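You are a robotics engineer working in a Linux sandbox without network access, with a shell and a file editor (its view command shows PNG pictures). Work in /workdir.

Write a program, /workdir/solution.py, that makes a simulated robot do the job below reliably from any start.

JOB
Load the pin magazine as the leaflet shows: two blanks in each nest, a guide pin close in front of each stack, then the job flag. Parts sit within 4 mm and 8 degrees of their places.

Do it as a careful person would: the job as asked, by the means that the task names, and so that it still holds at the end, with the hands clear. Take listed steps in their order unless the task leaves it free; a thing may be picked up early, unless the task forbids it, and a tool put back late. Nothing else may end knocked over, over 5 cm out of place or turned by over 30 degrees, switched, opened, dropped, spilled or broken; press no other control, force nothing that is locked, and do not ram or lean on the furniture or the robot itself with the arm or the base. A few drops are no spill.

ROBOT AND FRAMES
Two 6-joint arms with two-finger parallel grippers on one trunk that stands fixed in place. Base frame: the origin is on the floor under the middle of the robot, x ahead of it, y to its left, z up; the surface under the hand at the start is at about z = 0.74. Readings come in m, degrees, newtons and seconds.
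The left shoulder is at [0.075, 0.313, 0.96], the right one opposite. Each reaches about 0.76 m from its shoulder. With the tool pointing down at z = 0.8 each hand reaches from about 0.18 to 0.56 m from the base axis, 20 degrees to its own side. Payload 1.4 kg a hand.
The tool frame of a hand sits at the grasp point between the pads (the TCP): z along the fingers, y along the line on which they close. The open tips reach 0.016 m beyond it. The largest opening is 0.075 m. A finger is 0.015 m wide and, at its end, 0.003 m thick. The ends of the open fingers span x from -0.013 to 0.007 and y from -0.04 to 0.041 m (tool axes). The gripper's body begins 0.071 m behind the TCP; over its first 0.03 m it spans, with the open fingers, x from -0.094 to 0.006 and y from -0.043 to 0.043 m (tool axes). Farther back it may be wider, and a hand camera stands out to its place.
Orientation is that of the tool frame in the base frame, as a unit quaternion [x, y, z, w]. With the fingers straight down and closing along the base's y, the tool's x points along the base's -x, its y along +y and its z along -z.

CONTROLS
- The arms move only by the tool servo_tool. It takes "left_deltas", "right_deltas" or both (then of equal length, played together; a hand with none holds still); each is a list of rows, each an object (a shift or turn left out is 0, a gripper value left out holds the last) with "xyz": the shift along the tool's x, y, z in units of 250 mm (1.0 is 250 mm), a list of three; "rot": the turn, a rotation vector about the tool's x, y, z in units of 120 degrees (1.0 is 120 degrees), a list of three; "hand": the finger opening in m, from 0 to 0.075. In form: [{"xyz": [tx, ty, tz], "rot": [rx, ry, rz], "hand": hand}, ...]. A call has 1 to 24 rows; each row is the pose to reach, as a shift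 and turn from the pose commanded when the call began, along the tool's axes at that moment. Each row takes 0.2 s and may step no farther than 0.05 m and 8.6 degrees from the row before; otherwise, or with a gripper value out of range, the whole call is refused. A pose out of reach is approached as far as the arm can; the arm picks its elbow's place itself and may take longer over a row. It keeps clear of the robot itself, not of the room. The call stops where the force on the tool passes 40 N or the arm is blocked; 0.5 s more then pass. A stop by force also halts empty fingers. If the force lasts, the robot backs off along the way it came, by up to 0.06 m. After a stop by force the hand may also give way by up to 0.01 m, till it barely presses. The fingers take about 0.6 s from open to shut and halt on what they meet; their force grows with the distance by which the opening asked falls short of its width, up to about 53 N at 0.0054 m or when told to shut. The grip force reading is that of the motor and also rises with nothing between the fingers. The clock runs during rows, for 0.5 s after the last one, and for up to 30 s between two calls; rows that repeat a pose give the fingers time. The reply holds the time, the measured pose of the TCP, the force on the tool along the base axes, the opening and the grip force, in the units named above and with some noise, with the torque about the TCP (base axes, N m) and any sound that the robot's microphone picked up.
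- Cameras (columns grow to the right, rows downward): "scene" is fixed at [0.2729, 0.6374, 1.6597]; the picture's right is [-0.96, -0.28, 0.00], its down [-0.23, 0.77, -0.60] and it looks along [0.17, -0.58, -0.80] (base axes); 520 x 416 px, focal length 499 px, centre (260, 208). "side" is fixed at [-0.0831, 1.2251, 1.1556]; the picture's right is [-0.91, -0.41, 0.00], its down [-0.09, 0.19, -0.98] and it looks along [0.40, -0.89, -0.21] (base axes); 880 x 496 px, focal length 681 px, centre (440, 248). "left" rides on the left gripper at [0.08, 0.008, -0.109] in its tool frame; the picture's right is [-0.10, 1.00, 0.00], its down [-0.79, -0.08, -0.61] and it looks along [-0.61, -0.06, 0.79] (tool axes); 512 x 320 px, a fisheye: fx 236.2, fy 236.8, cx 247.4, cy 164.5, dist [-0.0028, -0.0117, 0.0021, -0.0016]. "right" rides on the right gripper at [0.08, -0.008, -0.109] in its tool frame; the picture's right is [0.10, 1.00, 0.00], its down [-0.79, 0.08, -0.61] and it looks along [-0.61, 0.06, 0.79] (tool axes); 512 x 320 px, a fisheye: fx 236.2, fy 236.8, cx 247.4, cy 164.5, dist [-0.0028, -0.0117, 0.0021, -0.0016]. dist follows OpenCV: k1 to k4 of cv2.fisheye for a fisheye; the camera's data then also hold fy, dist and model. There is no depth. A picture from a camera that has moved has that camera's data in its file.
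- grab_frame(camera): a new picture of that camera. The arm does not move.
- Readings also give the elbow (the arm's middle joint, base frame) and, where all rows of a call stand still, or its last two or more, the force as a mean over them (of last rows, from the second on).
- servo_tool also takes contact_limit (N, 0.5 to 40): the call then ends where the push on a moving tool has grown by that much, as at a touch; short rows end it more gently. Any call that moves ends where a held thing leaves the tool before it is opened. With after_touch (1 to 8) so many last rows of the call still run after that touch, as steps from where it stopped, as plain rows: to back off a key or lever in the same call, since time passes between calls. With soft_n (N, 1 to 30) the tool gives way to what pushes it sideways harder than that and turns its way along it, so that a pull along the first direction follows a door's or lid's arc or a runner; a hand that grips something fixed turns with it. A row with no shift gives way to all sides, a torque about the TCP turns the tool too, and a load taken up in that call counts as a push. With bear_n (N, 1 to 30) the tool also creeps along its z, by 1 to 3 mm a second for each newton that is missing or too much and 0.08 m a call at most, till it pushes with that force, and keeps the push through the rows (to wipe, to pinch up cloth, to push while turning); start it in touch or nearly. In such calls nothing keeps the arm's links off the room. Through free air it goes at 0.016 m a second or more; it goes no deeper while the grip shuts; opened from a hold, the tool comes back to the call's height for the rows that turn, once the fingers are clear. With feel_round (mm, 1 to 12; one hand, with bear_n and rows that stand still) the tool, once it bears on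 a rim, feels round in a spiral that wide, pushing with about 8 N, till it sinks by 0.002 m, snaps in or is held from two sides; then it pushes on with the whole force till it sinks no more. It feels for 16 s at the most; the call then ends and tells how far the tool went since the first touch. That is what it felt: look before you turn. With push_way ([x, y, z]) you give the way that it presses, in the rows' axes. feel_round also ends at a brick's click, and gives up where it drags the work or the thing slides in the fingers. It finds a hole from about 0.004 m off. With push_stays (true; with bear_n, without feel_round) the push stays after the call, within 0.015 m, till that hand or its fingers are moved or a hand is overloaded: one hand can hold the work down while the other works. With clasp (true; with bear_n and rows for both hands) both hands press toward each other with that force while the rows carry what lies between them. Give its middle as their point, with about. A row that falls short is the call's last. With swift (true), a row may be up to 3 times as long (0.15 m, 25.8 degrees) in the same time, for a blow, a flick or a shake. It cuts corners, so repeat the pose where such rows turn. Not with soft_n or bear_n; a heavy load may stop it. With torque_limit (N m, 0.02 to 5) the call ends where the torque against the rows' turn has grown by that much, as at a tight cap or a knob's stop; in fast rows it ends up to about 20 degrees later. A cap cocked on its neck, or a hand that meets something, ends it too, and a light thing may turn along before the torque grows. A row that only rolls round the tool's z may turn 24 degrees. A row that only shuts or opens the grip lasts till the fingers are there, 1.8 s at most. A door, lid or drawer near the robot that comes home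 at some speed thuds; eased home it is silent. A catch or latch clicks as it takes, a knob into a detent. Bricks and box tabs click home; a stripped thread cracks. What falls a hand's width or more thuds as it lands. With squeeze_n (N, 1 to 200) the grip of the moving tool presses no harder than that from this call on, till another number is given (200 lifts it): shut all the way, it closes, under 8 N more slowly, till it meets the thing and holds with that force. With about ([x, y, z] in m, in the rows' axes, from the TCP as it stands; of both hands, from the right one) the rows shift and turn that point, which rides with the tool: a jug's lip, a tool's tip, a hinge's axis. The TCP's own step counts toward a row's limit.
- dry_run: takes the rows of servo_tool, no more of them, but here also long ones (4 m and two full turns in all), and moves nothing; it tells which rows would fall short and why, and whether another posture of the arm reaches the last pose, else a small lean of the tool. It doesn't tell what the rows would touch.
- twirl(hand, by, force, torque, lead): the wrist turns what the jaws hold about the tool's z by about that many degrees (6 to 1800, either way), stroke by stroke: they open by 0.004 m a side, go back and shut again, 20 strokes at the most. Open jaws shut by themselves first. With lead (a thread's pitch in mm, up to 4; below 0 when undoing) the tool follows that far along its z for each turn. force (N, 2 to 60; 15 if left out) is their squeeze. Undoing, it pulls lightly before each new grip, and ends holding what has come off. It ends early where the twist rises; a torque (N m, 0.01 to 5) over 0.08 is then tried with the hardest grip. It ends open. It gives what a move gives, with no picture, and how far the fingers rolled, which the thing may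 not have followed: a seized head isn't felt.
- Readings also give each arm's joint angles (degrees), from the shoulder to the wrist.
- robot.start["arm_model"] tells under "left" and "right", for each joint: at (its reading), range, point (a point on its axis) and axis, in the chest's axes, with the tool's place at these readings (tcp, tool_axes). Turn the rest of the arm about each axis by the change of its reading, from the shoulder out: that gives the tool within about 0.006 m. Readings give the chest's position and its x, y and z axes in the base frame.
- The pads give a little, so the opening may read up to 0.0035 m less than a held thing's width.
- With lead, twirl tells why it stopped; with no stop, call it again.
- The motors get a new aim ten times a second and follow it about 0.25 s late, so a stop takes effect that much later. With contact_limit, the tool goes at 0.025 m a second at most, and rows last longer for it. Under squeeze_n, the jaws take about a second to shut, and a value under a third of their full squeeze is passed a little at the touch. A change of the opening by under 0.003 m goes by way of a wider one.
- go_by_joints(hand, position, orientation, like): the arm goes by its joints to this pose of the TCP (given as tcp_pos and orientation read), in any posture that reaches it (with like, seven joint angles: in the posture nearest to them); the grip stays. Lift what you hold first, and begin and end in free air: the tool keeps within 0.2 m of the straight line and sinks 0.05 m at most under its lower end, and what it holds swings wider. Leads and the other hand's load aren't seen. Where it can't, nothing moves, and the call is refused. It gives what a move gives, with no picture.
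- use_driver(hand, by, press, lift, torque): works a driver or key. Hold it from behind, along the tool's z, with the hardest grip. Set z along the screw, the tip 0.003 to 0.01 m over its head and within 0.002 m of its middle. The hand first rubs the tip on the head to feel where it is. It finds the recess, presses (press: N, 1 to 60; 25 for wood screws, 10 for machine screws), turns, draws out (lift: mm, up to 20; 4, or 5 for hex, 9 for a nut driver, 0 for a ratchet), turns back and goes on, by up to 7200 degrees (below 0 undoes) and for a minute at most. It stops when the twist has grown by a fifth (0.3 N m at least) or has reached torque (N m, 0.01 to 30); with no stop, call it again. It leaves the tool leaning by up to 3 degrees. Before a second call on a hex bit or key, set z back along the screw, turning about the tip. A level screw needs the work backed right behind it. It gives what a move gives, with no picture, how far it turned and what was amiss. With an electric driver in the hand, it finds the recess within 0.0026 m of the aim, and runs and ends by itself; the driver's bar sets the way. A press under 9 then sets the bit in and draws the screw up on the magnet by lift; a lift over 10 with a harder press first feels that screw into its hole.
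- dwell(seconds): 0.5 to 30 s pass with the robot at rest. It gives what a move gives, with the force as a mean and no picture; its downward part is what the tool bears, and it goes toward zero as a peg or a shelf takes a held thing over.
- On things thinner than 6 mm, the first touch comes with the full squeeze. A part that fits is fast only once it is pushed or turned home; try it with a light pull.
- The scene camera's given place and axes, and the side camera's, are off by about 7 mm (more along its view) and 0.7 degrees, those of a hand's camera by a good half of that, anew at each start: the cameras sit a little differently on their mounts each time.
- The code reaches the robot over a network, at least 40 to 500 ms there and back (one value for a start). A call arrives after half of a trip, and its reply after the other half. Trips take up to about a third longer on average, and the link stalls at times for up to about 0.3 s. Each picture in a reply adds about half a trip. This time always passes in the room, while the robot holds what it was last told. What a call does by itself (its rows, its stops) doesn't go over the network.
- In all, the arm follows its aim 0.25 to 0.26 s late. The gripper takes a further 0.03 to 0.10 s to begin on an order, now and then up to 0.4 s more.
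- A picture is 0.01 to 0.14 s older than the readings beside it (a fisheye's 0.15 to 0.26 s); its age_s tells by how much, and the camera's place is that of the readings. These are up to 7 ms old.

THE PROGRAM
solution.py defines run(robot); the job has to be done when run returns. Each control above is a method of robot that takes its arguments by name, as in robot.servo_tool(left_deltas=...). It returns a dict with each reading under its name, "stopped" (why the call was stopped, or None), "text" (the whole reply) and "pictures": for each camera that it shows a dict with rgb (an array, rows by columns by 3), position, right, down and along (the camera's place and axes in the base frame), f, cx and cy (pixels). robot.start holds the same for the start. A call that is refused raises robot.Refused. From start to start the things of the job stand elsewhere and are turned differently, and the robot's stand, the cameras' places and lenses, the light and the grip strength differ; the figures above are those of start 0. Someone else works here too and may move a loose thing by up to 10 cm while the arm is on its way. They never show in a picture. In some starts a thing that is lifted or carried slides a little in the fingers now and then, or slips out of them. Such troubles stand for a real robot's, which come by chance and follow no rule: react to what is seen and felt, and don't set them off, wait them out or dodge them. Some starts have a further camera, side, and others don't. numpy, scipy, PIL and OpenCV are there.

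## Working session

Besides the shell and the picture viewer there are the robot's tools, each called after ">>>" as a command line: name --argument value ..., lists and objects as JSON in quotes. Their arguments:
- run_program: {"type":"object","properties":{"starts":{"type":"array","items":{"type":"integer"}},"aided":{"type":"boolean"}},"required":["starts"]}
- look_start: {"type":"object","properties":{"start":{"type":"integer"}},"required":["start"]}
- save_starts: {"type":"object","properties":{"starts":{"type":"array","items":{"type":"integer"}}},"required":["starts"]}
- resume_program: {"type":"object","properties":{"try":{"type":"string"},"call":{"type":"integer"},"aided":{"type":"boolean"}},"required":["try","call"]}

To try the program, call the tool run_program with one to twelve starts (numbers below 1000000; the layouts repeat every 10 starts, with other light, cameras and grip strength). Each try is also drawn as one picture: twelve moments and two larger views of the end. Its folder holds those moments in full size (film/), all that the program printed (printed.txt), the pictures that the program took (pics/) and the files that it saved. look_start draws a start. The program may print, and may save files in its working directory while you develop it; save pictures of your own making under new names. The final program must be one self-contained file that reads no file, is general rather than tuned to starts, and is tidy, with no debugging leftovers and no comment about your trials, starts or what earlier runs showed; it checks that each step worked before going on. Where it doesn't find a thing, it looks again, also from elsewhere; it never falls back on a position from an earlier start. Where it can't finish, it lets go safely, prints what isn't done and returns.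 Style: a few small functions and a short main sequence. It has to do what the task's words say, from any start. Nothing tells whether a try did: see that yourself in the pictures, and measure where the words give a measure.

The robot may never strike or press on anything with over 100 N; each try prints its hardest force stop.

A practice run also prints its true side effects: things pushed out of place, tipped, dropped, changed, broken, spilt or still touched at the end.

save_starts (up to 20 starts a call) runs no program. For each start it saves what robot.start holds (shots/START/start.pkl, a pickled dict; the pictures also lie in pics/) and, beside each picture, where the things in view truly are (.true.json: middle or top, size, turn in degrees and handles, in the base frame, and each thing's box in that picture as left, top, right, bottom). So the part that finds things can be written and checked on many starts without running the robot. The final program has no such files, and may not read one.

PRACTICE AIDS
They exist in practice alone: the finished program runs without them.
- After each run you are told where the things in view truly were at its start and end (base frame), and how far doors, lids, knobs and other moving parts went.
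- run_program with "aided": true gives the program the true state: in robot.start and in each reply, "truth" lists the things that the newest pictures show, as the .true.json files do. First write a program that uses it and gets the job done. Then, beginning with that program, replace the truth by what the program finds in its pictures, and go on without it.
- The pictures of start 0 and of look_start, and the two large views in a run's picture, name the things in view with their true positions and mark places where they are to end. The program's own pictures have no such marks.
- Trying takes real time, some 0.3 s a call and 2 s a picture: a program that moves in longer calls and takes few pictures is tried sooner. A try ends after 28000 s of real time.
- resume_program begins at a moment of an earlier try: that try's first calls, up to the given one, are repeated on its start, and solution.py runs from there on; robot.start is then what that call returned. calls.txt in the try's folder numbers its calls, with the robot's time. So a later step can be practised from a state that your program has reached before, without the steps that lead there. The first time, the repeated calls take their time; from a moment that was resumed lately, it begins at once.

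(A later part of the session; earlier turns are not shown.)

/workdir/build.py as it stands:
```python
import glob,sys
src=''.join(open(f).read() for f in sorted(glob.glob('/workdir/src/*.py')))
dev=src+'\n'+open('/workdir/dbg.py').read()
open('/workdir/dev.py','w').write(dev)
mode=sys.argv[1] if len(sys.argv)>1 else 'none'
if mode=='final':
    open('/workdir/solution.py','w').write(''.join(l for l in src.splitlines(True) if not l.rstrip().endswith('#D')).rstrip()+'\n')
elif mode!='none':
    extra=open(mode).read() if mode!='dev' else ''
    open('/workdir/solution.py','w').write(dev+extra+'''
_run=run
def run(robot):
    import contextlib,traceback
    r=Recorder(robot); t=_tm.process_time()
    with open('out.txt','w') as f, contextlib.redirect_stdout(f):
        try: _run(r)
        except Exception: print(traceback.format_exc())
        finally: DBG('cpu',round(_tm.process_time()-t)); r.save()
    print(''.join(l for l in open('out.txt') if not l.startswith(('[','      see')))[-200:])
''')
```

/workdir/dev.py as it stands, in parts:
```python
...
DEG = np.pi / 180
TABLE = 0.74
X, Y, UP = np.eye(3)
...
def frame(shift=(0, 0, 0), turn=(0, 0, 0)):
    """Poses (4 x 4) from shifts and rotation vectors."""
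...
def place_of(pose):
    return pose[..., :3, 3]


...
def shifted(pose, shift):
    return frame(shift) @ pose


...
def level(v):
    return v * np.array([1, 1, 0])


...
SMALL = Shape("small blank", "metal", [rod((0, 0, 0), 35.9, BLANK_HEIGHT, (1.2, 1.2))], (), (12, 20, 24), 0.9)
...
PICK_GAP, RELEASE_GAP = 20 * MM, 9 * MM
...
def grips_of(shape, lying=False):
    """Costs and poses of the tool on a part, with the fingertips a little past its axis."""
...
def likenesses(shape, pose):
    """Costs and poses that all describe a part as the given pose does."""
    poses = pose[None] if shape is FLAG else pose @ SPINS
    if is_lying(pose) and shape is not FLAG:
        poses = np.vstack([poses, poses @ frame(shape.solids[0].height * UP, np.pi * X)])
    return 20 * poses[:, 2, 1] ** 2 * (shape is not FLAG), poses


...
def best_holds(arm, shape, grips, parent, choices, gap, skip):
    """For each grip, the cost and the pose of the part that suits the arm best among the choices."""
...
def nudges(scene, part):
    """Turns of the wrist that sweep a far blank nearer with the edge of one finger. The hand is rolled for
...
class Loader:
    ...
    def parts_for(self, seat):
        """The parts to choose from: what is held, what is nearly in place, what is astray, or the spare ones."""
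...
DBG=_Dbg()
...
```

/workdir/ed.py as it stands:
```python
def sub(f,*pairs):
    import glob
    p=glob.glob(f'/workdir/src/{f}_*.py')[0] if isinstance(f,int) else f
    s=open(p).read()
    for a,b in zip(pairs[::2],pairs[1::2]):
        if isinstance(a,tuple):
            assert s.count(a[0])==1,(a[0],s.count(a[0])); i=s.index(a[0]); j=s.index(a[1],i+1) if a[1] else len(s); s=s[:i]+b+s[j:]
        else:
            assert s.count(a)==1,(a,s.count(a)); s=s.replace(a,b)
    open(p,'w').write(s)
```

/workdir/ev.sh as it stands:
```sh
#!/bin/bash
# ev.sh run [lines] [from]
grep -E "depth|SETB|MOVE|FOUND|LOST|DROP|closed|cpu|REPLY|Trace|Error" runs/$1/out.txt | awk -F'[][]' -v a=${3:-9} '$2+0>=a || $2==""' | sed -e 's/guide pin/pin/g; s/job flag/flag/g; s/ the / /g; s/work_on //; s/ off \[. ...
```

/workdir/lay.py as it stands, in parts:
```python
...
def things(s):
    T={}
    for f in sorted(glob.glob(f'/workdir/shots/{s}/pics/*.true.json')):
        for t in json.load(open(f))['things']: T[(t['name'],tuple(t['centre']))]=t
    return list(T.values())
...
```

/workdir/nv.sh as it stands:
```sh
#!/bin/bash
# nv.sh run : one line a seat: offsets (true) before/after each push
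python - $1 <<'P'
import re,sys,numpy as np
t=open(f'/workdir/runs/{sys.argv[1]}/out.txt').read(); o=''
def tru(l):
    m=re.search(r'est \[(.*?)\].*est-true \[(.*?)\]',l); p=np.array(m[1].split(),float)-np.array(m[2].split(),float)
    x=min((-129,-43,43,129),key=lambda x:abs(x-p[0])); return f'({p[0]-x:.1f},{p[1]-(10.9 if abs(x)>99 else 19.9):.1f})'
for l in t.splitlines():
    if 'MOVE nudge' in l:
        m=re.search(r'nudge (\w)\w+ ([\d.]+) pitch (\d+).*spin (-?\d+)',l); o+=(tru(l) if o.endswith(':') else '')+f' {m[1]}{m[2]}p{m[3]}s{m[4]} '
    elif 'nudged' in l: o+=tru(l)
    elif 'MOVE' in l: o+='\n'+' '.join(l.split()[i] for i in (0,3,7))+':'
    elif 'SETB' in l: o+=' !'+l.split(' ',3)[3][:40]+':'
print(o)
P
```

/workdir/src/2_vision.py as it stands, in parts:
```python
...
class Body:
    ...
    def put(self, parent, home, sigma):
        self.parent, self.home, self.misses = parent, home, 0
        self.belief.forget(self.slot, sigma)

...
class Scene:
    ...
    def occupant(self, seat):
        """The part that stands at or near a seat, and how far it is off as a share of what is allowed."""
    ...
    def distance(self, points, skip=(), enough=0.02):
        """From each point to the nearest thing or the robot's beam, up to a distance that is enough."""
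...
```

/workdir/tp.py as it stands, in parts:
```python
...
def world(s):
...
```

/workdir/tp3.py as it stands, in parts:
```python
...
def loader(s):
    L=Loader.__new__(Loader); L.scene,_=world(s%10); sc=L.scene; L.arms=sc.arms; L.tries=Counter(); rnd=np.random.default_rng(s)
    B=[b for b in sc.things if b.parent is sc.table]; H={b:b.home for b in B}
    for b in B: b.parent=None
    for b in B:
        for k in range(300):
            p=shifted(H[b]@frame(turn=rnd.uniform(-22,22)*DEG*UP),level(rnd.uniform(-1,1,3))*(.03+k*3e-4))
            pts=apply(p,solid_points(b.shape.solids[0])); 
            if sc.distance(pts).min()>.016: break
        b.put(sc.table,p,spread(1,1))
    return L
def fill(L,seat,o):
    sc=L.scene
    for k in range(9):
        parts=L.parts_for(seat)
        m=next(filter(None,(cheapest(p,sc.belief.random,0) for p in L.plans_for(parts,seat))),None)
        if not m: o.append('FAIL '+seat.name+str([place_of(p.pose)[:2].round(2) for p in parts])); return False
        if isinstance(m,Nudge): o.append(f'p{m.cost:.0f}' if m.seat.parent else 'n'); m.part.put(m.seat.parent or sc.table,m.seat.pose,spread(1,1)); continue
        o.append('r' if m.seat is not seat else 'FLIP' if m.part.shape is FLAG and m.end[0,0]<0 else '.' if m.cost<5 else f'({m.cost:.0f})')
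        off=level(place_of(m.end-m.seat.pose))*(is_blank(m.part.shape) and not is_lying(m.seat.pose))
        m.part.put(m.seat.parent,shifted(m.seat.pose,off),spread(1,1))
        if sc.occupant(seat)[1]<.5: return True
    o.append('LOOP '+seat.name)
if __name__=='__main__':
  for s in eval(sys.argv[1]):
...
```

>>> run_program --starts '[7,3,22,1]' --aided true

```text
start 7: the program ran to its end; ended at 796 s after 412 calls; force stops 0; side effects: none; picture: runs/038_start7/film.png
truly, at the start (base frame, m): pin magazine middle [0.494, 0.183, 0.789], turned 7.0 degrees; large blank middle [0.671, -0.02, 0.756], turned -95.0 degrees; large blank middle [0.616, -0.286, 0.756], turned -92.0 degrees; small blank middle [0.462, -0.12, 0.756], turned 166.0 degrees; small blank middle [0.602, -0.006, 0.756], turned -84.0 degrees; small blank middle [0.677, -0.102, 0.756], turned -38.0 degrees; small blank middle [0.537, -0.278, 0.756], turned -20.0 degrees; large blank middle [0.733, -0.232, 0.756], turned 37.0 degrees; large blank middle [0.624, -0.194, 0.756], turned 30.0 degrees; guide pin middle [0.504, 0.473, 0.792], turned -119.0 degrees; guide pin middle [0.482, 0.434, 0.792], turned -119.0 degrees; guide pin middle [0.46, 0.395, 0.792], turned -119.0 degrees; guide pin middle [0.548, 0.449, 0.792], turned -119.0 degrees; job flag middle [0.504, 0.37, 0.781], turned -119.0 degrees; pin rack middle [0.504, 0.422, 0.753], turned -119.0 degrees
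truly, at the end (base frame, m): pin magazine middle [0.494, 0.183, 0.789], turned 7.0 degrees; large blank middle [0.623, 0.208, 0.78], turned -28.0 degrees; large blank middle [0.365, 0.178, 0.812], turned -13.0 degrees; small blank middle [0.534, 0.208, 0.78], turned -61.0 degrees; small blank middle [0.449, 0.198, 0.812], turned -18.0 degrees; small blank middle [0.45, 0.197, 0.78], turned 32.0 degrees; small blank middle [0.534, 0.208, 0.812], turned 50.0 degrees; large blank middle [0.622, 0.209, 0.812], turned 147.0 degrees; large blank middle [0.363, 0.177, 0.78], turned 91.0 degrees; guide pin middle [0.504, 0.473, 0.792], turned -119.0 degrees; guide pin middle [0.482, 0.434, 0.792], turned -119.0 degrees; guide pin middle [0.46, 0.395, 0.792], turned -119.0 degrees; guide pin middle [0.548, 0.449, 0.792], turned -119.0 degrees; job flag middle [0.504, 0.37, 0.781], turned -119.0 degrees
Setback: the large blank is not where it was.
The magazine is loaded.

start 3: the program ran to its end; ended at 989 s after 453 calls; force stops 0; side effects: none; picture: runs/038_start3/film.png
truly, at the start (base frame, m): pin magazine middle [0.53, 0.138, 0.789], turned -8.0 degrees; large blank middle [0.42, 0.013, 0.756], turned -98.0 degrees; large blank middle [0.67, -0.292, 0.756], turned -72.0 degrees; small blank middle [0.437, -0.08, 0.756], turned 37.0 degrees; small blank middle [0.719, -0.105, 0.756], turned -70.0 degrees; small blank middle [0.639, -0.06, 0.756], turned -24.0 degrees; small blank middle [0.486, -0.289, 0.756], turned 41.0 degrees; large blank middle [0.705, -0.209, 0.756], turned 21.0 degrees; large blank middle [0.525, -0.116, 0.756], turned 17.0 degrees; guide pin middle [0.5, 0.541, 0.792], turned -102.0 degrees; guide pin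 middle [0.49, 0.497, 0.792], turned -102.0 degrees; guide pin middle [0.481, 0.453, 0.792], turned -102.0 degrees; guide pin middle [0.549, 0.53, 0.792], turned -102.0 degrees; job flag middle [0.53, 0.442, 0.781], turned -102.0 degrees; pin rack middle [0.515, 0.492, 0.753], turned -102.0 degrees
truly, at the end (base frame, m): pin magazine middle [0.53, 0.138, 0.789], turned -8.0 degrees; large blank middle [0.659, 0.131, 0.78], turned -41.0 degrees; large blank middle [0.404, 0.168, 0.812], turned -6.0 degrees; small blank middle [0.574, 0.151, 0.78], turned 146.0 degrees; small blank middle [0.575, 0.152, 0.812], turned -29.0 degrees; small blank middle [0.49, 0.164, 0.78], turned 38.0 degrees; small blank middle [0.49, 0.164, 0.812], turned 143.0 degrees; large blank middle [0.659, 0.131, 0.812], turned 112.0 degrees; large blank middle [0.404, 0.168, 0.78], turned 57.0 degrees; guide pin middle [0.5, 0.541, 0.792], turned -102.0 degrees; guide pin middle [0.49, 0.497, 0.792], turned -102.0 degrees; guide pin middle [0.481, 0.453, 0.792], turned -102.0 degrees; guide pin middle [0.549, 0.53, 0.792], turned -102.0 degrees; job flag middle [0.53, 0.442, 0.781], turned -102.0 degrees
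The magazine is loaded.

start 22: the program ran to its end; ended at 863 s after 396 calls; force stops 0; side effects: none; picture: runs/038_start22/film.png
truly, at the start (base frame, m): pin magazine middle [0.461, -0.067, 0.789], turned -160.0 degrees; large blank middle [0.657, -0.24, 0.756], turned -127.0 degrees; large blank middle [0.614, -0.502, 0.756], turned -57.0 degrees; small blank middle [0.485, -0.282, 0.756], turned -143.0 degrees; small blank middle [0.7, -0.329, 0.756], turned -69.0 degrees; small blank middle [0.551, -0.226, 0.756], turned -48.0 degrees; small blank middle [0.538, -0.425, 0.756], turned -48.0 degrees; large blank middle [0.705, -0.412, 0.756], turned 3.0 degrees; large blank middle [0.621, -0.4, 0.756], turned 32.0 degrees; guide pin middle [0.426, 0.29, 0.792], turned -56.0 degrees; guide pin middle [0.451, 0.252, 0.792], turned -56.0 degrees; guide pin middle [0.476, 0.215, 0.792], turned -56.0 degrees; guide pin middle [0.468, 0.318, 0.792], turned -56.0 degrees; job flag middle [0.518, 0.243, 0.781], turned -56.0 degrees; pin rack middle [0.472, 0.266, 0.753], turned -56.0 degrees
truly, at the end (base frame, m): pin magazine middle [0.461, -0.067, 0.789], turned -160.0 degrees; large blank middle [0.344, -0.123, 0.812], turned -27.0 degrees; large blank middle [0.345, -0.123, 0.78], turned -88.0 degrees; small blank middle [0.428, -0.101, 0.812], turned 153.0 degrees; small blank middle [0.509, -0.071, 0.812], turned -119.0 degrees; small blank middle [0.508, -0.071, 0.78], turned -113.0 degrees; small blank middle [0.428, -0.101, 0.78], turned -90.0 degrees; large blank middle [0.586, -0.033, 0.812], turned -19.0 degrees; large blank middle [0.587, -0.033, 0.78], turned 18.0 degrees; guide pin middle [0.426, 0.29,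 0.792], turned -56.0 degrees; guide pin middle [0.451, 0.252, 0.792], turned -56.0 degrees; guide pin middle [0.476, 0.215, 0.792], turned -56.0 degrees; guide pin middle [0.468, 0.318, 0.792], turned -56.0 degrees; job flag middle [0.518, 0.243, 0.781], turned -56.0 degrees
The magazine is loaded.

start 1: the program ran to its end; ended at 664 s after 353 calls; force stops 0; side effects: none; picture: runs/038_start1/film.png
truly, at the start (base frame, m): pin magazine middle [0.561, -0.043, 0.789], turned -76.0 degrees; large blank middle [0.421, -0.278, 0.756], turned -76.0 degrees; large blank middle [0.625, -0.492, 0.756], turned -96.0 degrees; small blank middle [0.4, -0.381, 0.756], turned -47.0 degrees; small blank middle [0.642, -0.267, 0.756], turned -78.0 degrees; small blank middle [0.561, -0.324, 0.756], turned 21.0 degrees; small blank middle [0.462, -0.473, 0.756], turned -41.0 degrees; large blank middle [0.728, -0.387, 0.756], turned 9.0 degrees; large blank middle [0.57, -0.406, 0.756], turned 20.0 degrees; guide pin middle [0.448, 0.353, 0.792], turned -121.0 degrees; guide pin middle [0.425, 0.314, 0.792], turned -121.0 degrees; guide pin middle [0.402, 0.276, 0.792], turned -121.0 degrees; guide pin middle [0.491, 0.327, 0.792], turned -121.0 degrees; job flag middle [0.444, 0.25, 0.781], turned -121.0 degrees; pin rack middle [0.446, 0.301, 0.753], turned -121.0 degrees
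truly, at the end (base frame, m): pin magazine middle [0.561, -0.043, 0.789], turned -76.0 degrees; large blank middle [0.54, 0.085, 0.812], turned -67.0 degrees; large blank middle [0.54, 0.085, 0.78], turned -40.0 degrees; small blank middle [0.591, -0.08, 0.812], turned -58.0 degrees; small blank middle [0.57, 0.004, 0.78], turned -68.0 degrees; small blank middle [0.59, -0.079, 0.78], turned 56.0 degrees; small blank middle [0.57, 0.004, 0.812], turned -10.0 degrees; large blank middle [0.603, -0.165, 0.812], turned 33.0 degrees; large blank middle [0.603, -0.165, 0.78], turned 51.0 degrees; guide pin middle [0.448, 0.353, 0.792], turned -121.0 degrees; guide pin middle [0.425, 0.314, 0.792], turned -121.0 degrees; guide pin middle [0.402, 0.276, 0.792], turned -121.0 degrees; guide pin middle [0.491, 0.327, 0.792], turned -121.0 degrees; job flag middle [0.444, 0.25, 0.781], turned -121.0 degrees
The magazine is loaded.
```

```bash
cd /workdir && for s in 7 3 22 1; do ./nv.sh 038_start$s; done
```

```text
[26] lower 1:(1.3,-17.3) r0.9p59s-36 (-1.8,-0.9)
[66] lower 4:(-1.8,-24.5) l0.9p52s-76 (2.1,-1.8)
[107] lower 2:(0.9,-10.7) r0.9p35s-46 (1.1,-0.6)
[155] lower 3:(-0.4,-17.1) r0.9p59s-46 (-0.3,0.1)
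[197] upper 1:(0.2,-10.1) r0.8p35s-36 (0.4,-0.2)
[239] free pitch:
[271] upper 4: !the large blank is not where it was:
[280] upper 4:(2.4,-15.9) l1.0p52s-86 (1.2,-0.7)
[321] upper 2:(-1.3,-3.4) l0.8p35s-116 (0.1,0.5)
[363] upper 3:(-0.6,-11.0) l0.8p35s-106 (-0.2,0.1)

[26] lower 1:(0.6,-16.8) r0.9p59s-31 (-2.6,-1.2) r0.9p52s-31 (0.1,1.3)
[84] lower 4:(2.4,-25.8) l0.9p52s-71 (3.0,-1.4) l1.6p52s-71 (-0.3,0.2)
[139] lower 2:(0.4,-11.7) r0.9p59s-41 (-0.2,0.3)
[182] lower 3:(0.0,-16.9) r0.9p59s-51 (-1.3,-0.9)
[229] upper 1:(-0.4,-9.9) r0.8p35s-31 (0.1,1.3)
[270] free pitch:
[294] upper 4:(0.0,-16.0) l0.8p52s-91 (1.2,-3.7) l1.1p59s-81 (-0.2,0.1)
[351] upper 2:(0.3,-3.7) l0.8p35s-101 (-0.2,0.3)
[397] upper 3:(0.2,-10.8) l0.8p35s-101 (-0.4,0.3)

[29] lower 1:(-0.9,-16.9) l0.9p59s39 (2.4,-2.1) l0.9p59s39 (-1.0,0.3)
[90] lower 4:(-1.4,-20.1) l0.9p12s19 (-0.9,2.1)
[133] lower 2:(-0.7,-11.4) l0.9p59s29 (0.2,0.0)
[173] lower 3:(-1.4,-13.7) l0.9p59s29 (-0.4,0.8)
[215] upper 1:(-1.6,-10.2) l0.8p35s39 (-0.1,-0.1)
[259] upper 4:(0.6,-14.4) l0.8p12s19 (0.1,1.8)
[302] upper 2:(-1.1,-3.9) r0.8p35s99 (-0.7,0.3)
[340] upper 3:(-0.9,-9.7) l0.8p35s29 (-0.3,0.8)

[29] lower 1:(-0.3,-16.8) r0.9p35s28 (-0.3,-0.3)
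[71] lower 4:(0.0,-22.5) r0.9p59s-2 (-0.5,0.4)
[109] lower 2:(0.3,-9.2) r0.9p35s18 (-0.4,0.2)
[150] lower 3:(0.2,-16.3) l0.9p59s-52 (-1.0,-0.4)
[192] upper 1:(0.2,-10.7) r0.8p35s28 (-0.2,-0.3)
[231] upper 4:(0.5,-16.4) r0.8p52s-2 (-0.4,0.4)
[270] upper 2:(-0.4,-3.9) r0.8p35s18 (-0.4,0.2)
[306] upper 3:(0.7,-10.2) r0.8p35s8 (0.1,0.3)
```

```bash
cd /workdir && export OMP_NUM_THREADS=1 OPENBLAS_NUM_THREADS=1; python build.py; python - <<'E'
from ed import sub
sub('tp3.py',"p=shifted(H[b]@frame(turn=rnd.uniform(-22,22)*DEG*UP),level(rnd.uniform(-1,1,3))*(.03+k*3e-4))","p=shifted(H[b]@frame(turn=rnd.uniform(-1,1)*(22 if s<100 else 50)*DEG*UP),level(rnd.uniform(-1,1,3))*((.03 if s<100 else .045)+k*3e-4))")
E
(timeout 570 python tp3.py "[7,13,23]+list(range(100,130))" > v/p0.txt 2>&1 &  timeout 570 python tp3.py "range(130,165)" > v/p1.txt 2>&1; wait); cat v/p0.txt v/p1.txt | grep -v ' \.\{13\}$' | cut -c1-150; cat v/p0.txt v/p1.txt | wc -l
```

```text
7 [0.52 0.2 ] 13 .(8)p1p1p1p1p1p1p1p1LOOP the lower blank of nest 4
13 [0.55 0.16] 8 .(9)p1p1p1p1p1p1p1p1LOOP the lower blank of nest 4
23 [0.54 0.12] 1 .(8)p1p1p1p1p1p1p1p1LOOP the lower blank of nest 4
101 [ 0.55 -0.02] -32 ............r.
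102 [ 0.47 -0.04] 166 .......r......
104 [ 0.55 -0.1 ] -38 .....rrFAIL the upper blank of nest 4[array([ 0.83, -0.34])]
105 [0.58 0.05] -17 .(8)...(8)...r....
107 [0.49 0.18] 22 .r....r..r.....r.
109 [0.53 0.06] -104 ....r.........
112 [ 0.49 -0.04] 162 ......(6)p1p1p1p1p1p1p1p1LOOP the upper blank of nest 2
114 [ 0.5  -0.08] -49 .......n......
115 [0.54 0.09] -11 .(8)...(8)......r.
116 [0.53 0.07] -141 ....r..r.r......
117 [0.46 0.19] 45 ..r.r..r.r.r......
131 [ 0.57 -0.04] -61 .........r....
132 [ 0.49 -0.04] 164 .......r......
133 [0.53 0.13] 40 ...(8)p2p1p1p1p1p1p1p1LOOP the lower blank of nest 3
134 [ 0.53 -0.07] -25 .....(6)......r.
136 [ 0.46 -0.  ] -145 ....r.........
137 [0.47 0.18] 43 ..r.r..r.r.r......
138 [ 0.52 -0.05] -146 ....r..r.......
141 [ 0.61 -0.09] -52 ...........r.r.
142 [ 0.43 -0.05] 152 .......r......
143 [0.57 0.14] -17 .(8)p1p1p1p1p1p1p1p1LOOP the lower blank of nest 4
144 [ 0.49 -0.09] -43 .....nn.......r.
145 [0.51 0.12] -21 .....n........
147 [0.52 0.19] 56 .r.r.r..r.r.r......
148 [ 0.5  -0.04] -139 ....r.........
149 [0.48 0.01] -150 ....r.(6)r.......
150 [0.49 0.11] -119 ....r.........
44
```

```bash
cd /workdir && export OMP_NUM_THREADS=1 OPENBLAS_NUM_THREADS=1; python - <<'E'
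from ed import sub
sub('tp3.py',"        parts=L.parts_for(seat)\n","        if sc.occupant(seat)[1]<.5: return True\n        parts=L.parts_for(seat)\n")
E
(timeout 570 python tp3.py "[7,13,23,112]+list(range(118,130))" > v/p0.txt 2>&1 &  timeout 570 python tp3.py "[133,143]+list(range(151,170))" > v/p1.txt 2>&1; wait); cat v/p0.txt v/p1.txt | grep -v ' \.\{13\}$' | cut -c1-150; cat v/p0.txt v/p1.txt | wc -l
```

```text
7 [0.52 0.2 ] 13 .(8)p1.(7)p1.r(7)p1.r......
13 [0.55 0.16] 8 .(9)p1.(8)p1.r(7)p1.(12)p1....r.
23 [0.54 0.12] 1 .(8)p1.(7)p1.r(7)p1.(7)p1....r.
112 [ 0.49 -0.04] 162 ......(6)p1r......
123 [0.49 0.11] 10 .....r........
124 [ 0.56 -0.03] -43 .....n........
125 [0.53 0.08] 4 .(9)p1.(5).(9)p1.(6)....r.
126 [ 0.54 -0.01] -157 ....r..r.r......
129 [0.48 0.07] -120 ....r..r.......
133 [0.53 0.13] 40 ...(8)p2.r.r.nr.....r.
143 [0.57 0.14] -17 .(8)p1.(7)p1.r(7)p1.(8)p1.(7)..r.
152 [ 0.44 -0.11] 172 .......r......
153 [0.53 0.1 ] 36 ...(8)p1.r.(6)p1(12)p1....r.
154 [ 0.55 -0.1 ] -64 .....n..FAIL the upper blank of nest 3[array([ 0.73, -0.17])]
156 [ 0.45 -0.  ] -144 ....r..r.......
157 [0.53 0.17] -17 .(6)...r..(6).....
162 [ 0.44 -0.05] 157 .......r......
163 [0.49 0.14] 23 ...r..r..r.....r.
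168 [ 0.45 -0.03] -176 ....r...r......
169 [0.53 0.03] -110 ....r.........
37
```

```bash
cd /workdir && export OMP_NUM_THREADS=1 OPENBLAS_NUM_THREADS=1; cat > tp5.py <<'E'
"map: can a lone blank be fetched, with the magazine part/fully loaded? g grip, n nudge, X none"
from tp import *
DBG.quiet=True
sc,_=world(0)
for b in sc.things[1:]: b.put(None,np.eye(4),0)
def can(x,y,k):
    for b in sc.things[2:]: b.parent=None
    for s in sc.seats[:k]: next(b for b in sc.missing if b.shape is s.shape).put(sc.magazine,s.pose,0)
    p=frame((x,y,TABLE))
    if sc.distance(place_of(p)[None]+.01*UP,enough=.05)[0]<.04: return ' '
    b=next(b for b in sc.missing if b.shape is SMALL); b.put(sc.table,p,0); c,g=grips_of(SMALL)
    if min(best_holds(a,SMALL,g,sc.table,likenesses(SMALL,p),PICK_GAP,[b])[0].min() for a in sc.arms)<np.inf: return '.'
    return 'n' if min(m.cost for m in nudges(sc,b))<np.inf else 'X'
for mx,my,yaw in eval(sys.argv[1]):
    sc.magazine.put(sc.table,frame((mx,my,TABLE),yaw*DEG*UP),0); print(mx,my,yaw,'columns y=-.08..-.32')
    for x in np.arange(.80,.63,-.02): print(f'{x:.2f}',' | '.join(''.join(can(x,y,k) for y in np.arange(-.08,-.33,-.02)) for k in(0,2,7)),flush=True)
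E
(timeout 570 python tp5.py "[(.55,-.1,-64)]" > v/p0.txt 2>&1 &  timeout 570 python tp5.py "[(.531,-.073,-72)]" > v/p1.txt 2>&1; wait); paste v/p0.txt v/p1.txt
```

```text
0.55 -0.1 -64 columns y=-.08..-.32	0.531 -0.073 -72 columns y=-.08..-.32
0.80 XXXnnnnnnnnnn | XXXnnnnnnnnnn | XXXnnnnnnnnnn	0.80 XXnnnnnnnnnnn | XXnnnnnnnnnnn | XXnnnnnnnnnnn
0.78 nnXnnnnn.n... | nnXnnnnn.n... | nnXnnnnn.n...	0.78 nnnnnnnn..... | nnnnnnnn..... | nnnnnnnn.....
0.76 nnnnnnn...... | nnnnnnn...... | nnnnnnn......	0.76 nnnnn........ | nnnnn........ | nnnnn........
0.74 nnn.......... | nnn..n....... | nnnnnnX......	0.74 nnnn......... | nnnn......... | nnnn.........
0.72 n....X....... | nn...X....... | nn.XXX.......	0.72 ............. | nn........... | nnn..........
0.70 X..XXX    ... | X..XXX    ... | X..XXX    ...	0.70 ............. | nn........... | nnX..........
0.68 .XXX      ... | .XXX      ... | .XXX      ...	0.68 ............. | ............. | ...X.........
0.66 X.         .. | X.         .. | X.         ..	0.66 ....X    .... | ....X    .... | ....X    ....
0.64            .. |            .. |            ..	0.64 .X        ... | .X        ... | .X        ...
```

```bash
cd /workdir && sed -i 's/TRIES=7/TRIES=9/' x8.py && python build.py x8.py
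```

```text
(no output)
```

>>> run_program --starts '[51,58,62,64,67,69]' --aided true

```text
start 51: the program ran to its end; ended at 1606 s after 689 calls; force stops 0; side effects: mg small was dropped, not set down; mg large was dropped, not set down; mg small was dropped, not set down; picture: runs/039_start51/film.png
truly, at the start (base frame, m): pin magazine middle [0.561, -0.043, 0.789], turned -76.0 degrees; large blank middle [0.421, -0.278, 0.756], turned -76.0 degrees; large blank middle [0.625, -0.492, 0.756], turned -96.0 degrees; small blank middle [0.4, -0.381, 0.756], turned -47.0 degrees; small blank middle [0.642, -0.267, 0.756], turned -78.0 degrees; small blank middle [0.561, -0.324, 0.756], turned 21.0 degrees; small blank middle [0.462, -0.473, 0.756], turned -41.0 degrees; large blank middle [0.728, -0.387, 0.756], turned 9.0 degrees; large blank middle [0.57, -0.406, 0.756], turned 20.0 degrees; guide pin middle [0.448, 0.353, 0.792], turned -121.0 degrees; guide pin middle [0.425, 0.314, 0.792], turned -121.0 degrees; guide pin middle [0.402, 0.276, 0.792], turned -121.0 degrees; guide pin middle [0.491, 0.327, 0.792], turned -121.0 degrees; job flag middle [0.444, 0.25, 0.781], turned -121.0 degrees; pin rack middle [0.446, 0.301, 0.753], turned -121.0 degrees
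truly, at the end (base frame, m): pin magazine middle [0.561, -0.043, 0.789], turned -76.0 degrees; large blank middle [0.603, -0.165, 0.78], turned -80.0 degrees; large blank middle [0.54, 0.085, 0.78], turned -33.0 degrees; small blank middle [0.591, -0.08, 0.812], turned 18.0 degrees; small blank middle [0.57, 0.004, 0.812], turned -48.0 degrees; small blank middle [0.591, -0.08, 0.78], turned 39.0 degrees; small blank middle [0.57, 0.003, 0.78], turned -6.0 degrees; large blank middle [0.54, 0.085, 0.812], turned 97.0 degrees; large blank middle [0.603, -0.166, 0.812], turned 60.0 degrees; guide pin middle [0.448, 0.353, 0.792], turned -121.0 degrees; guide pin middle [0.508, 0.077, 0.792], turned -106.0 degrees; guide pin middle [0.572, -0.173, 0.792], turned -165.0 degrees; guide pin middle [0.491, 0.327, 0.792], turned -121.0 degrees; job flag middle [0.444, 0.25, 0.781], turned -121.0 degrees
a guide pin to its place.
Setback: no grip brings a guide pin to its place.
Setback: no grip brings a guide pin to its place.
Setback: no grip brings a guide pin to its place.
Not done: the job flag.

start 58: the program ran to its end; ended at 1617 s after 573 calls; force stops 0; side effects: mg pin was dropped, not set down; mg small was dropped, not set down; mg small was dropped, not set down; mg large was dropped, not set down; mg large was dropped, not set down; picture: runs/039_start58/film.png
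truly, at the start (base frame, m): pin magazine middle [0.495, -0.06, 0.789], turned -153.0 degrees; large blank middle [0.385, -0.257, 0.756], turned -102.0 degrees; large blank middle [0.565, -0.432, 0.756], turned -111.0 degrees; small blank middle [0.495, -0.276, 0.756], turned 64.0 degrees; small blank middle [0.66, -0.243, 0.756], turned -37.0 degrees; small blank middle [0.555, -0.257, 0.756], turned 7.0 degrees; small blank middle [0.391, -0.338, 0.756], turned 20.0 degrees; large blank middle [0.654, -0.352, 0.756], turned -9.0 degrees; large blank middle [0.572, -0.325, 0.756], turned 1.0 degrees; guide pin middle [0.567, 0.394, 0.792], turned -101.0 degrees; guide pin middle [0.558, 0.35, 0.792], turned -101.0 degrees; guide pin middle [0.549, 0.306, 0.792], turned -101.0 degrees; guide pin middle [0.616, 0.384, 0.792], turned -101.0 degrees; job flag middle [0.598, 0.296, 0.781], turned -101.0 degrees; pin rack middle [0.582, 0.345, 0.753], turned -101.0 degrees
truly, at the end (base frame, m): pin magazine middle [0.495, -0.06, 0.789], turned -153.0 degrees; large blank middle [0.615, -0.012, 0.812], turned 120.0 degrees; large blank middle [0.616, -0.011, 0.78], turned -84.0 degrees; small blank middle [0.465, -0.097, 0.812], turned 122.0 degrees; small blank middle [0.465, -0.098, 0.78], turned -120.0 degrees; small blank middle [0.542, -0.059, 0.812], turned 120.0 degrees; small blank middle [0.542, -0.059, 0.78], turned -79.0 degrees; large blank middle [0.382, -0.128, 0.78], turned -129.0 degrees; large blank middle [0.384, -0.128, 0.812], turned -10.0 degrees; guide pin middle [0.567, 0.394, 0.792], turned -101.0 degrees; guide pin middle [0.558, 0.35, 0.792], turned -101.0 degrees; guide pin middle [0.549, 0.306, 0.792], turned -101.0 degrees; guide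 pin middle [0.528, 0.026, 0.746], turned 116.0 degrees; job flag middle [0.598, 0.296, 0.781], turned -101.0 degrees

Setback: no grip brings a guide pin to its place.
Setback: no grip brings a guide pin to its place.
Setback: no grip brings a guide pin to its place.
Not done: the guide pin of nest 3, the job flag.

start 62: the program ran to its end; ended at 5087 s after 2096 calls; force stops 0; side effects: mg large on the floor; mg small was dropped, not set down; mg small was dropped, not set down; mg pin was dropped, not set down; mg pin was dropped, not set down; mg large was dropped, not set down; picture: runs/039_start62/film.png
truly, at the start (base frame, m): pin magazine middle [0.461, -0.067, 0.789], turned -160.0 degrees; large blank middle [0.657, -0.24, 0.756], turned -127.0 degrees; large blank middle [0.614, -0.502, 0.756], turned -57.0 degrees; small blank middle [0.485, -0.282, 0.756], turned -143.0 degrees; small blank middle [0.7, -0.329, 0.756], turned -69.0 degrees; small blank middle [0.551, -0.226, 0.756], turned -48.0 degrees; small blank middle [0.538, -0.425, 0.756], turned -48.0 degrees; large blank middle [0.705, -0.412, 0.756], turned 3.0 degrees; large blank middle [0.621, -0.4, 0.756], turned 32.0 degrees; guide pin middle [0.426, 0.29, 0.792], turned -56.0 degrees; guide pin middle [0.451, 0.252, 0.792], turned -56.0 degrees; guide pin middle [0.476, 0.215, 0.792], turned -56.0 degrees; guide pin middle [0.468, 0.318, 0.792], turned -56.0 degrees; job flag middle [0.518, 0.243, 0.781], turned -56.0 degrees; pin rack middle [0.472, 0.266, 0.753], turned -56.0 degrees
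truly, at the end (base frame, m): pin magazine middle [0.461, -0.067, 0.789], turned -160.0 degrees; large blank middle [0.344, -0.123, 0.78], turned 164.0 degrees; large blank middle [0.586, -0.033, 0.812], turned -68.0 degrees; small blank middle [0.509, -0.069, 0.78], turned 13.0 degrees; small blank middle [0.428, -0.101, 0.812], turned -159.0 degrees; small blank middle [0.428, -0.101, 0.78], turned -35.0 degrees; small blank middle [0.509, -0.071, 0.812], turned 179.0 degrees; large blank middle [0.587, -0.031, 0.78], turned 36.0 degrees; guide pin middle [0.426, 0.29, 0.792], turned -56.0 degrees; guide pin middle [0.451, 0.252, 0.792], turned -56.0 degrees; guide pin middle [0.476, 0.215, 0.792], turned -56.0 degrees; guide pin middle [0.575, -0.002, 0.792], turned -80.0 degrees; job flag middle [0.518, 0.243, 0.781], turned -56.0 degrees

Setback: the fingers shut to 0 mm on a guide pin.
Setback: the fingers shut to 0 mm on a guide pin.
Setback: the fingers shut to 0 mm on a guide pin.
Not done: the guide pin of nest 3, the job flag.

start 64: the program ran to its end; ended at 1548 s after 804 calls; force stops 0; side effects: mg large was dropped, not set down; mg small was dropped, not set down; mg large was dropped, not set down; picture: runs/039_start64/film.png
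truly, at the start (base frame, m): pin magazine middle [0.531, -0.073, 0.789], turned -72.0 degrees; large blank middle [0.506, -0.316, 0.756], turned -86.0 degrees; large blank middle [0.696, -0.495, 0.756], turned -178.0 degrees; small blank middle [0.433, -0.359, 0.756], turned -63.0 degrees; small blank middle [0.717, -0.265, 0.756], turned -21.0 degrees; small blank middle [0.732, -0.188, 0.756], turned -44.0 degrees; small blank middle [0.523, -0.412, 0.756], turned -21.0 degrees; large blank middle [0.797, -0.378, 0.756], turned 13.0 degrees; large blank middle [0.687, -0.419, 0.756], turned 16.0 degrees; guide pin middle [0.466, 0.303, 0.792], turned -100.0 degrees; guide pin middle [0.458, 0.259, 0.792], turned -100.0 degrees; guide pin middle [0.45, 0.214, 0.792], turned -100.0 degrees; guide pin middle [0.515, 0.294, 0.792], turned -100.0 degrees; job flag middle [0.499, 0.205, 0.781], turned -100.0 degrees; pin rack middle [0.482, 0.254, 0.753], turned -100.0 degrees
truly, at the end (base frame, m): pin magazine middle [0.531, -0.073, 0.789], turned -72.0 degrees; large blank middle [0.501, 0.052, 0.78], turned -85.0 degrees; large blank middle [0.501, 0.052, 0.812], turned -96.0 degrees; small blank middle [0.563, -0.108, 0.78], turned -12.0 degrees; small blank middle [0.536, -0.026, 0.812], turned -13.0 degrees; small blank middle [0.563, -0.108, 0.812], turned -103.0 degrees; small blank middle [0.536, -0.026, 0.78], turned 89.0 degrees; large blank middle [0.581, -0.193, 0.812], turned 12.0 degrees; large blank middle [0.582, -0.192, 0.78], turned 60.0 degrees; guide pin middle [0.47, 0.042, 0.792], turned -82.0 degrees; guide pin middle [0.512, -0.034, 0.792], turned -81.0 degrees; guide pin middle [0.551, -0.202, 0.792], turned -131.0 degrees; guide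 pin middle [0.539, -0.116, 0.792], turned -102.0 degrees; job flag middle [0.498, -0.084, 0.781], turned 109.0 degrees
ere it was.
Setback: dropped.
Setback: the job flag is no longer between the fingers.
Setback: the job flag does not show clearly.
Setback: the job flag does not show clearly.
The magazine is loaded.

start 67: the program ran to its end; ended at 2136 s after 1055 calls; force stops 0; side effects: mg large was dropped, not set down; mg small was dropped, not set down; mg large was dropped, not set down; mg large was dropped, not set down; mg pin was dropped, not set down; picture: runs/039_start67/film.png
truly, at the start (base frame, m): pin magazine middle [0.494, 0.183, 0.789], turned 7.0 degrees; large blank middle [0.671, -0.02, 0.756], turned -95.0 degrees; large blank middle [0.616, -0.286, 0.756], turned -92.0 degrees; small blank middle [0.462, -0.12, 0.756], turned 166.0 degrees; small blank middle [0.602, -0.006, 0.756], turned -84.0 degrees; small blank middle [0.677, -0.102, 0.756], turned -38.0 degrees; small blank middle [0.537, -0.278, 0.756], turned -20.0 degrees; large blank middle [0.733, -0.232, 0.756], turned 37.0 degrees; large blank middle [0.624, -0.194, 0.756], turned 30.0 degrees; guide pin middle [0.504, 0.473, 0.792], turned -119.0 degrees; guide pin middle [0.482, 0.434, 0.792], turned -119.0 degrees; guide pin middle [0.46, 0.395, 0.792], turned -119.0 degrees; guide pin middle [0.548, 0.449, 0.792], turned -119.0 degrees; job flag middle [0.504, 0.37, 0.781], turned -119.0 degrees; pin rack middle [0.504, 0.422, 0.753], turned -119.0 degrees
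truly, at the end (base frame, m): pin magazine middle [0.494, 0.183, 0.789], turned 7.0 degrees; large blank middle [0.621, 0.209, 0.812], turned -142.0 degrees; large blank middle [0.365, 0.178, 0.78], turned 3.0 degrees; small blank middle [0.534, 0.208, 0.812], turned 162.0 degrees; small blank middle [0.534, 0.208, 0.78], turned -119.0 degrees; small blank middle [0.449, 0.198, 0.812], turned 161.0 degrees; small blank middle [0.448, 0.197, 0.78], turned 75.0 degrees; large blank middle [0.365, 0.179, 0.812], turned -37.0 degrees; large blank middle [0.621, 0.209, 0.78], turned -175.0 degrees; guide pin middle [0.796, 0.41, 0.746], turned 30.0 degrees; guide pin middle [0.368, 0.146, 0.792], turned 136.0 degrees; guide pin middle [0.452, 0.172, 0.792], turned 147.0 degrees; guide pin middle [0.625, 0.177, 0.792], turned 145.0 degrees; job flag middle [0.498, 0.148, 0.781], turned 7.0 degrees

Setback: no guide pin is in sight.
Setback: no guide pin is in sight.
Setback: no guide pin is in sight.
Setback: no guide pin is in sight.
Setback: no guide pin is in sight.
The magazine is loaded.

start 69: the program ran to its end; ended at 1368 s after 702 calls; force stops 0; side effects: mg large was dropped, not set down; mg large was dropped, not set down; mg small was dropped, not set down; mg small was dropped, not set down; mg large was dropped, not set down; mg small was dropped, not set down; picture: runs/039_start69/film.png
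truly, at the start (base frame, m): pin magazine middle [0.502, 0.037, 0.789], turned -108.0 degrees; large blank middle [0.455, -0.21, 0.756], turned 28.0 degrees; large blank middle [0.635, -0.461, 0.756], turned -90.0 degrees; small blank middle [0.499, -0.298, 0.756], turned -58.0 degrees; small blank middle [0.645, -0.298, 0.756], turned -45.0 degrees; small blank middle [0.528, -0.192, 0.756], turned 17.0 degrees; small blank middle [0.456, -0.396, 0.756], turned -32.0 degrees; large blank middle [0.738, -0.363, 0.756], turned 13.0 degrees; large blank middle [0.602, -0.382, 0.756], turned 46.0 degrees; guide pin middle [0.479, 0.376, 0.792], turned -115.0 degrees; guide pin middle [0.46, 0.335, 0.792], turned -115.0 degrees; guide pin middle [0.441, 0.294, 0.792], turned -115.0 degrees; guide pin middle [0.524, 0.354, 0.792], turned -115.0 degrees; job flag middle [0.486, 0.273, 0.781], turned -115.0 degrees; pin rack middle [0.483, 0.324, 0.753], turned -115.0 degrees
truly, at the end (base frame, m): pin magazine middle [0.502, 0.037, 0.789], turned -108.0 degrees; large blank middle [0.582, 0.032, 0.767], turned -115.0 degrees; large blank middle [0.472, -0.088, 0.78], turned -97.0 degrees; small blank middle [0.507, -0.01, 0.78], turned -34.0 degrees; small blank middle [0.534, 0.072, 0.812], turned -64.0 degrees; small blank middle [0.534, 0.072, 0.78], turned -44.0 degrees; small blank middle [0.508, -0.01, 0.812], turned -43.0 degrees; large blank middle [0.553, 0.157, 0.812], turned 22.0 degrees; large blank middle [0.552, 0.155, 0.78], turned 71.0 degrees; guide pin middle [0.513, 0.135, 0.77], turned 176.0 degrees; guide pin middle [0.51, 0.08, 0.792], turned -47.0 degrees; guide pin middle [0.441, -0.078, 0.792], turned -113.0 degrees; guide pin middle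 [0.483, -0.002, 0.792], turned -138.0 degrees; job flag middle [0.469, 0.048, 0.781], turned -109.0 degrees
nger between the fingers.
Setback: dropped.
Setback: the guide pin is no longer between the fingers.
Setback: dropped.
Setback: the guide pin is no longer between the fingers.
The magazine is loaded.
```

```bash
cd /workdir; echo == 69; ./ev.sh 039_start69 400 | grep -vE "closed|REPLY|SETBACK dropped|no longer|depth" | grep -A7 -E "DROP upper blank of nest 4|DROP pin" | cut -c1-130; for s in 51 58; do echo == $s; ./ev.sh 039_start$s 400 | grep -vE "closed|REPLY|SETBACK dropped|no longer|depth" | grep -A3 -E "DROP pin" | cut -c1-130; done; echo == 62;  ./ev.sh 039_start62 900 | grep -vE "closed|REPLY|SETBACK dropped|no longer|depth" | grep -A7 -E "DROP pin" | cut -c1-130
```

```text
== 69
[288] DROP upper blank of nest 4 0 8 [514.5 -16.9 912.8]
[295] FOUND large blank est [-22.5 78.3 16. ] tilt 0.0 yaw 108 | est-true [ -2.8 1.6 -11. ] true tilt 143 yaw -7.0
[301] SETBACK no grip brings a large blank to its place
[315] SETBACK GAVE UP upper blank of nest 4
[315] MOVE upper blank of nest 2 right 1.5 pitch 52 spin 0 tip [-0.5 0. 12. ]
[330] DROP upper blank of nest 2 0 15 [ 625.8 -206.7 899.1]
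[334] FOUND small blank est [276.5 228.9 16. ] tilt 0.0 yaw 108 | est-true [-1. 2.1 -0. ] true tilt 0 yaw 62.0
[334] MOVE upper blank of nest 2 right 1.5 pitch 52 spin 0 tip [-0.5 0. 12. ]
--
[420] DROP pin of nest 1 5 8 [499.1 172.4 960.8]
[432] FOUND pin est [-130.1 -20.7 52. ] tilt 1.4 yaw 0 | est-true [ 16. 21.5 -18. ] true tilt 0 yaw -27.0
[432] MOVE pin of nest 4 left 0.0 pitch 35 spin -20 tip [-2.6 0. 70. ]
[444] DROP pin of nest 4 9 14 [419.8 -74.8 956.6]
[474] FOUND pin est [-156.5 -29.4 70. ] tilt 0.0 yaw 108 | est-true [-10.4 12.8 0. ] true tilt 0 yaw -27.0
[474] MOVE pin of nest 4 left 0.1 pitch 35 spin -20 tip [-2.6 0. 70. ]
[501] MOVE pin of nest 2 left 1.0 pitch 35 spin 0 tip [-2.6 0. 77. ]
[512] DROP pin of nest 2 6 11 [488.8 84.4 961.6]
[518] FOUND pin est [ 59.5 -21.9 30. ] tilt 89.9 yaw -96 | est-true [ 3.4 1.9 -0. ] true tilt 90 yaw 263.0
[518] MOVE a free spot left 9.0 pitch 120 spin -135 tip [ 3.5 0. 70. ]
[543] MOVE pin of nest 2 right 1.6 pitch 56 spin 0 tip [-2.4 0. 70. ]
[585] MOVE pin of nest 3 left 1.0 pitch 35 spin 0 tip [-2.6 0. 77. ]
[598] DROP pin of nest 3 1 12 [521.8 214.9 961.9]
[604] FOUND pin est [-256.5 26.5 5.9] tilt 90.0 yaw -14 | est-true [-3.4 1.5 -0.1] true tilt 90 yaw -18.0
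[604] MOVE a free spot left 7.2 pitch 120 spin -135 tip [ 3.5 0. 70. ]
[629] MOVE pin of nest 3 right 1.5 pitch 56 spin 0 tip [-2.4 0. 70. ]
[659] MOVE flag left 0.0 pitch 35 spin -90 tip [-0. -2.6 46. ]
[702] cpu 232
== 51
== 58
[513] DROP pin of nest 1 10 13 [592.7 30. 963.6]
[519] FOUND pin est [-68.9 -61.3 5.9] tilt 90.0 yaw -90 | est-true [-0.4 0.4 -0.1] true tilt 90 yaw 269.0
[521] SETBACK no grip brings a pin to its place
[535] SETBACK GAVE UP pin of nest 1
== 62
[884] DROP pin of nest 1 12 20 [571.4 71.4 972. ]
[904] FOUND pin est [-150.6 -84.2 19.5] tilt 72.4 yaw -180 | est-true [-4.9 3.3 0.5] true tilt 72 yaw 129.0
[941] MOVE a free spot left 7.7 pitch 105 spin -135 tip [ 3.5 0. 70. ]
[965] MOVE pin of nest 1 left 1.6 pitch 56 spin 0 tip [-2.4 0. 70. ]
[1048] SETBACK pin does not go into its hole
[1092] MOVE pin of nest 1 left 0.6 pitch 57 spin 0 tip [-3.6 -0.6 56. ]
[1113] MOVE pin of nest 4 left 0.0 pitch 35 spin 20 tip [-2.6 0. 70. ]
[1127] DROP pin of nest 4 0 14 [425.3 200.7 955.9]
[1149] FOUND pin est [-91.8 -39.8 29.9] tilt 90.0 yaw 110 | est-true [ 37.2 -18.7 -22.1] true tilt 180 yaw 79.0
[1181] MOVE a free spot right 8.5 pitch 120 spin 0 tip [ 3.5 0. 70. ]
[1194] SETBACK fingers shut to 0 mm on a pin
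[1200] FOUND pin est [-87.5 -36.6 29.9] tilt 90.0 yaw 103 | est-true [ 41.9 -14.5 -22.1] true tilt 180 yaw 79.0
[1236] MOVE a free spot right 9.1 pitch 120 spin 0 tip [ 3.5 0. 55. ]
[1246] SETBACK fingers shut to 0 mm on a pin
[1256] FOUND pin est [-131.6 48.2 30. ] tilt 89.9 yaw 87 | est-true [ -2.2 70.3 -22. ] true tilt 180 yaw 80.0
```

```bash
cd /workdir; export OMP_NUM_THREADS=1 OPENBLAS_NUM_THREADS=1; ./ev.sh 039_start51 400 | grep -vE "closed|SETBACK dropped|depth" | tail -14 | cut -c1-130; echo == 67; ./ev.sh 039_start67 400 | grep -vE "closed|SETBACK dropped|depth" | grep -A4 "DROP pin" | cut -c1-130; echo == 64;  ./ev.sh 039_start64 400 | grep -vE "closed|SETBACK dropped|depth" | grep -A14 "DROP flag" | cut -c1-130
```

```text
[544] FOUND small blank est [102.9 -33.7 40. ] tilt 0.0 yaw 75 | est-true [ 0.1 0.2 -0. ] true tilt 0 yaw 89.0
[544] MOVE upper blank of nest 3 right 0.9 pitch 45 spin 0 tip [-1.4 0. 12. ]
[566] MOVE pin of nest 1 left 1.1 pitch 35 spin 0 tip [-2.6 0. 77. ]
[595] MOVE pin of nest 4 right 1.3 pitch 52 spin 0 tip [-0.5 0. 77. ]
[629] LOST pin
[629] SETBACK pin is not where it was
[636] FOUND pin est [133.3 153.4 5.9] tilt 90.0 yaw 48 | est-true [ 4.5 174.2 -46.1] true tilt 0 yaw -89.0
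[638] SETBACK no grip brings a pin to its place
[652] SETBACK GAVE UP pin of nest 4
[654] SETBACK no grip brings a pin to its place
[670] SETBACK GAVE UP pin of nest 2
[672] SETBACK no grip brings a pin to its place
[688] SETBACK GAVE UP pin of nest 3
[689] cpu 543
== 67
[549] DROP pin of nest 4 16 22 [622.8 198.7 966.3]
[550] SETBACK grip pin is no longer between fingers
[588] MOVE pin of nest 4 left 2.1 pitch 52 spin -170 tip [-0.5 0. 77. ]
[641] MOVE pin of nest 2 left 1.5 pitch 35 spin -180 tip [-2.6 0. 77. ]
[648] FOUND pin est [ 48.9 269.9 31.9] tilt 90.0 yaw 91 | est-true [ 56.8 55.3 -20.1] true tilt 0 yaw -126.0
== 64
[628] DROP flag 10 22 [537.5 3.1 933.5]
[629] SETBACK grip flag is no longer between fingers
[636] FOUND flag est [-75.9 22.8 58.8] tilt 0.0 yaw 100 | est-true [ 61.9 -80.8 52.8] true tilt 90 yaw 99.0
[636] MOVE a free hole left 5.6 pitch 35 spin 0 tip [ 0. 2.6 46. ]
[643] SETBACK flag does not show clearly
[651] FOUND flag est [-74.1 22. 58.8] tilt 0.0 yaw 89 | est-true [ 63.6 -81.6 52.8] true tilt 90 yaw 99.0
[651] MOVE a free hole left 7.6 pitch 45 spin 0 tip [ 0. 1.4 46. ]
[658] SETBACK flag does not show clearly
[675] FOUND flag est [-139.8 104.1 7.4] tilt 87.6 yaw -81 | est-true [-2. 0.4 1.4] true tilt 90 yaw 99.0
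[675] MOVE a free spot left 18.3 pitch 45 spin 90 tip [ 0. -3.5 53.4]
[699] MOVE a free hole right 6.6 pitch 56 spin -180 tip [-0. 2.4 46. ]
[731] MOVE flag left 1.8 pitch 52 spin -90 tip [-0. -0.5 46. ]
[804] cpu 273
```

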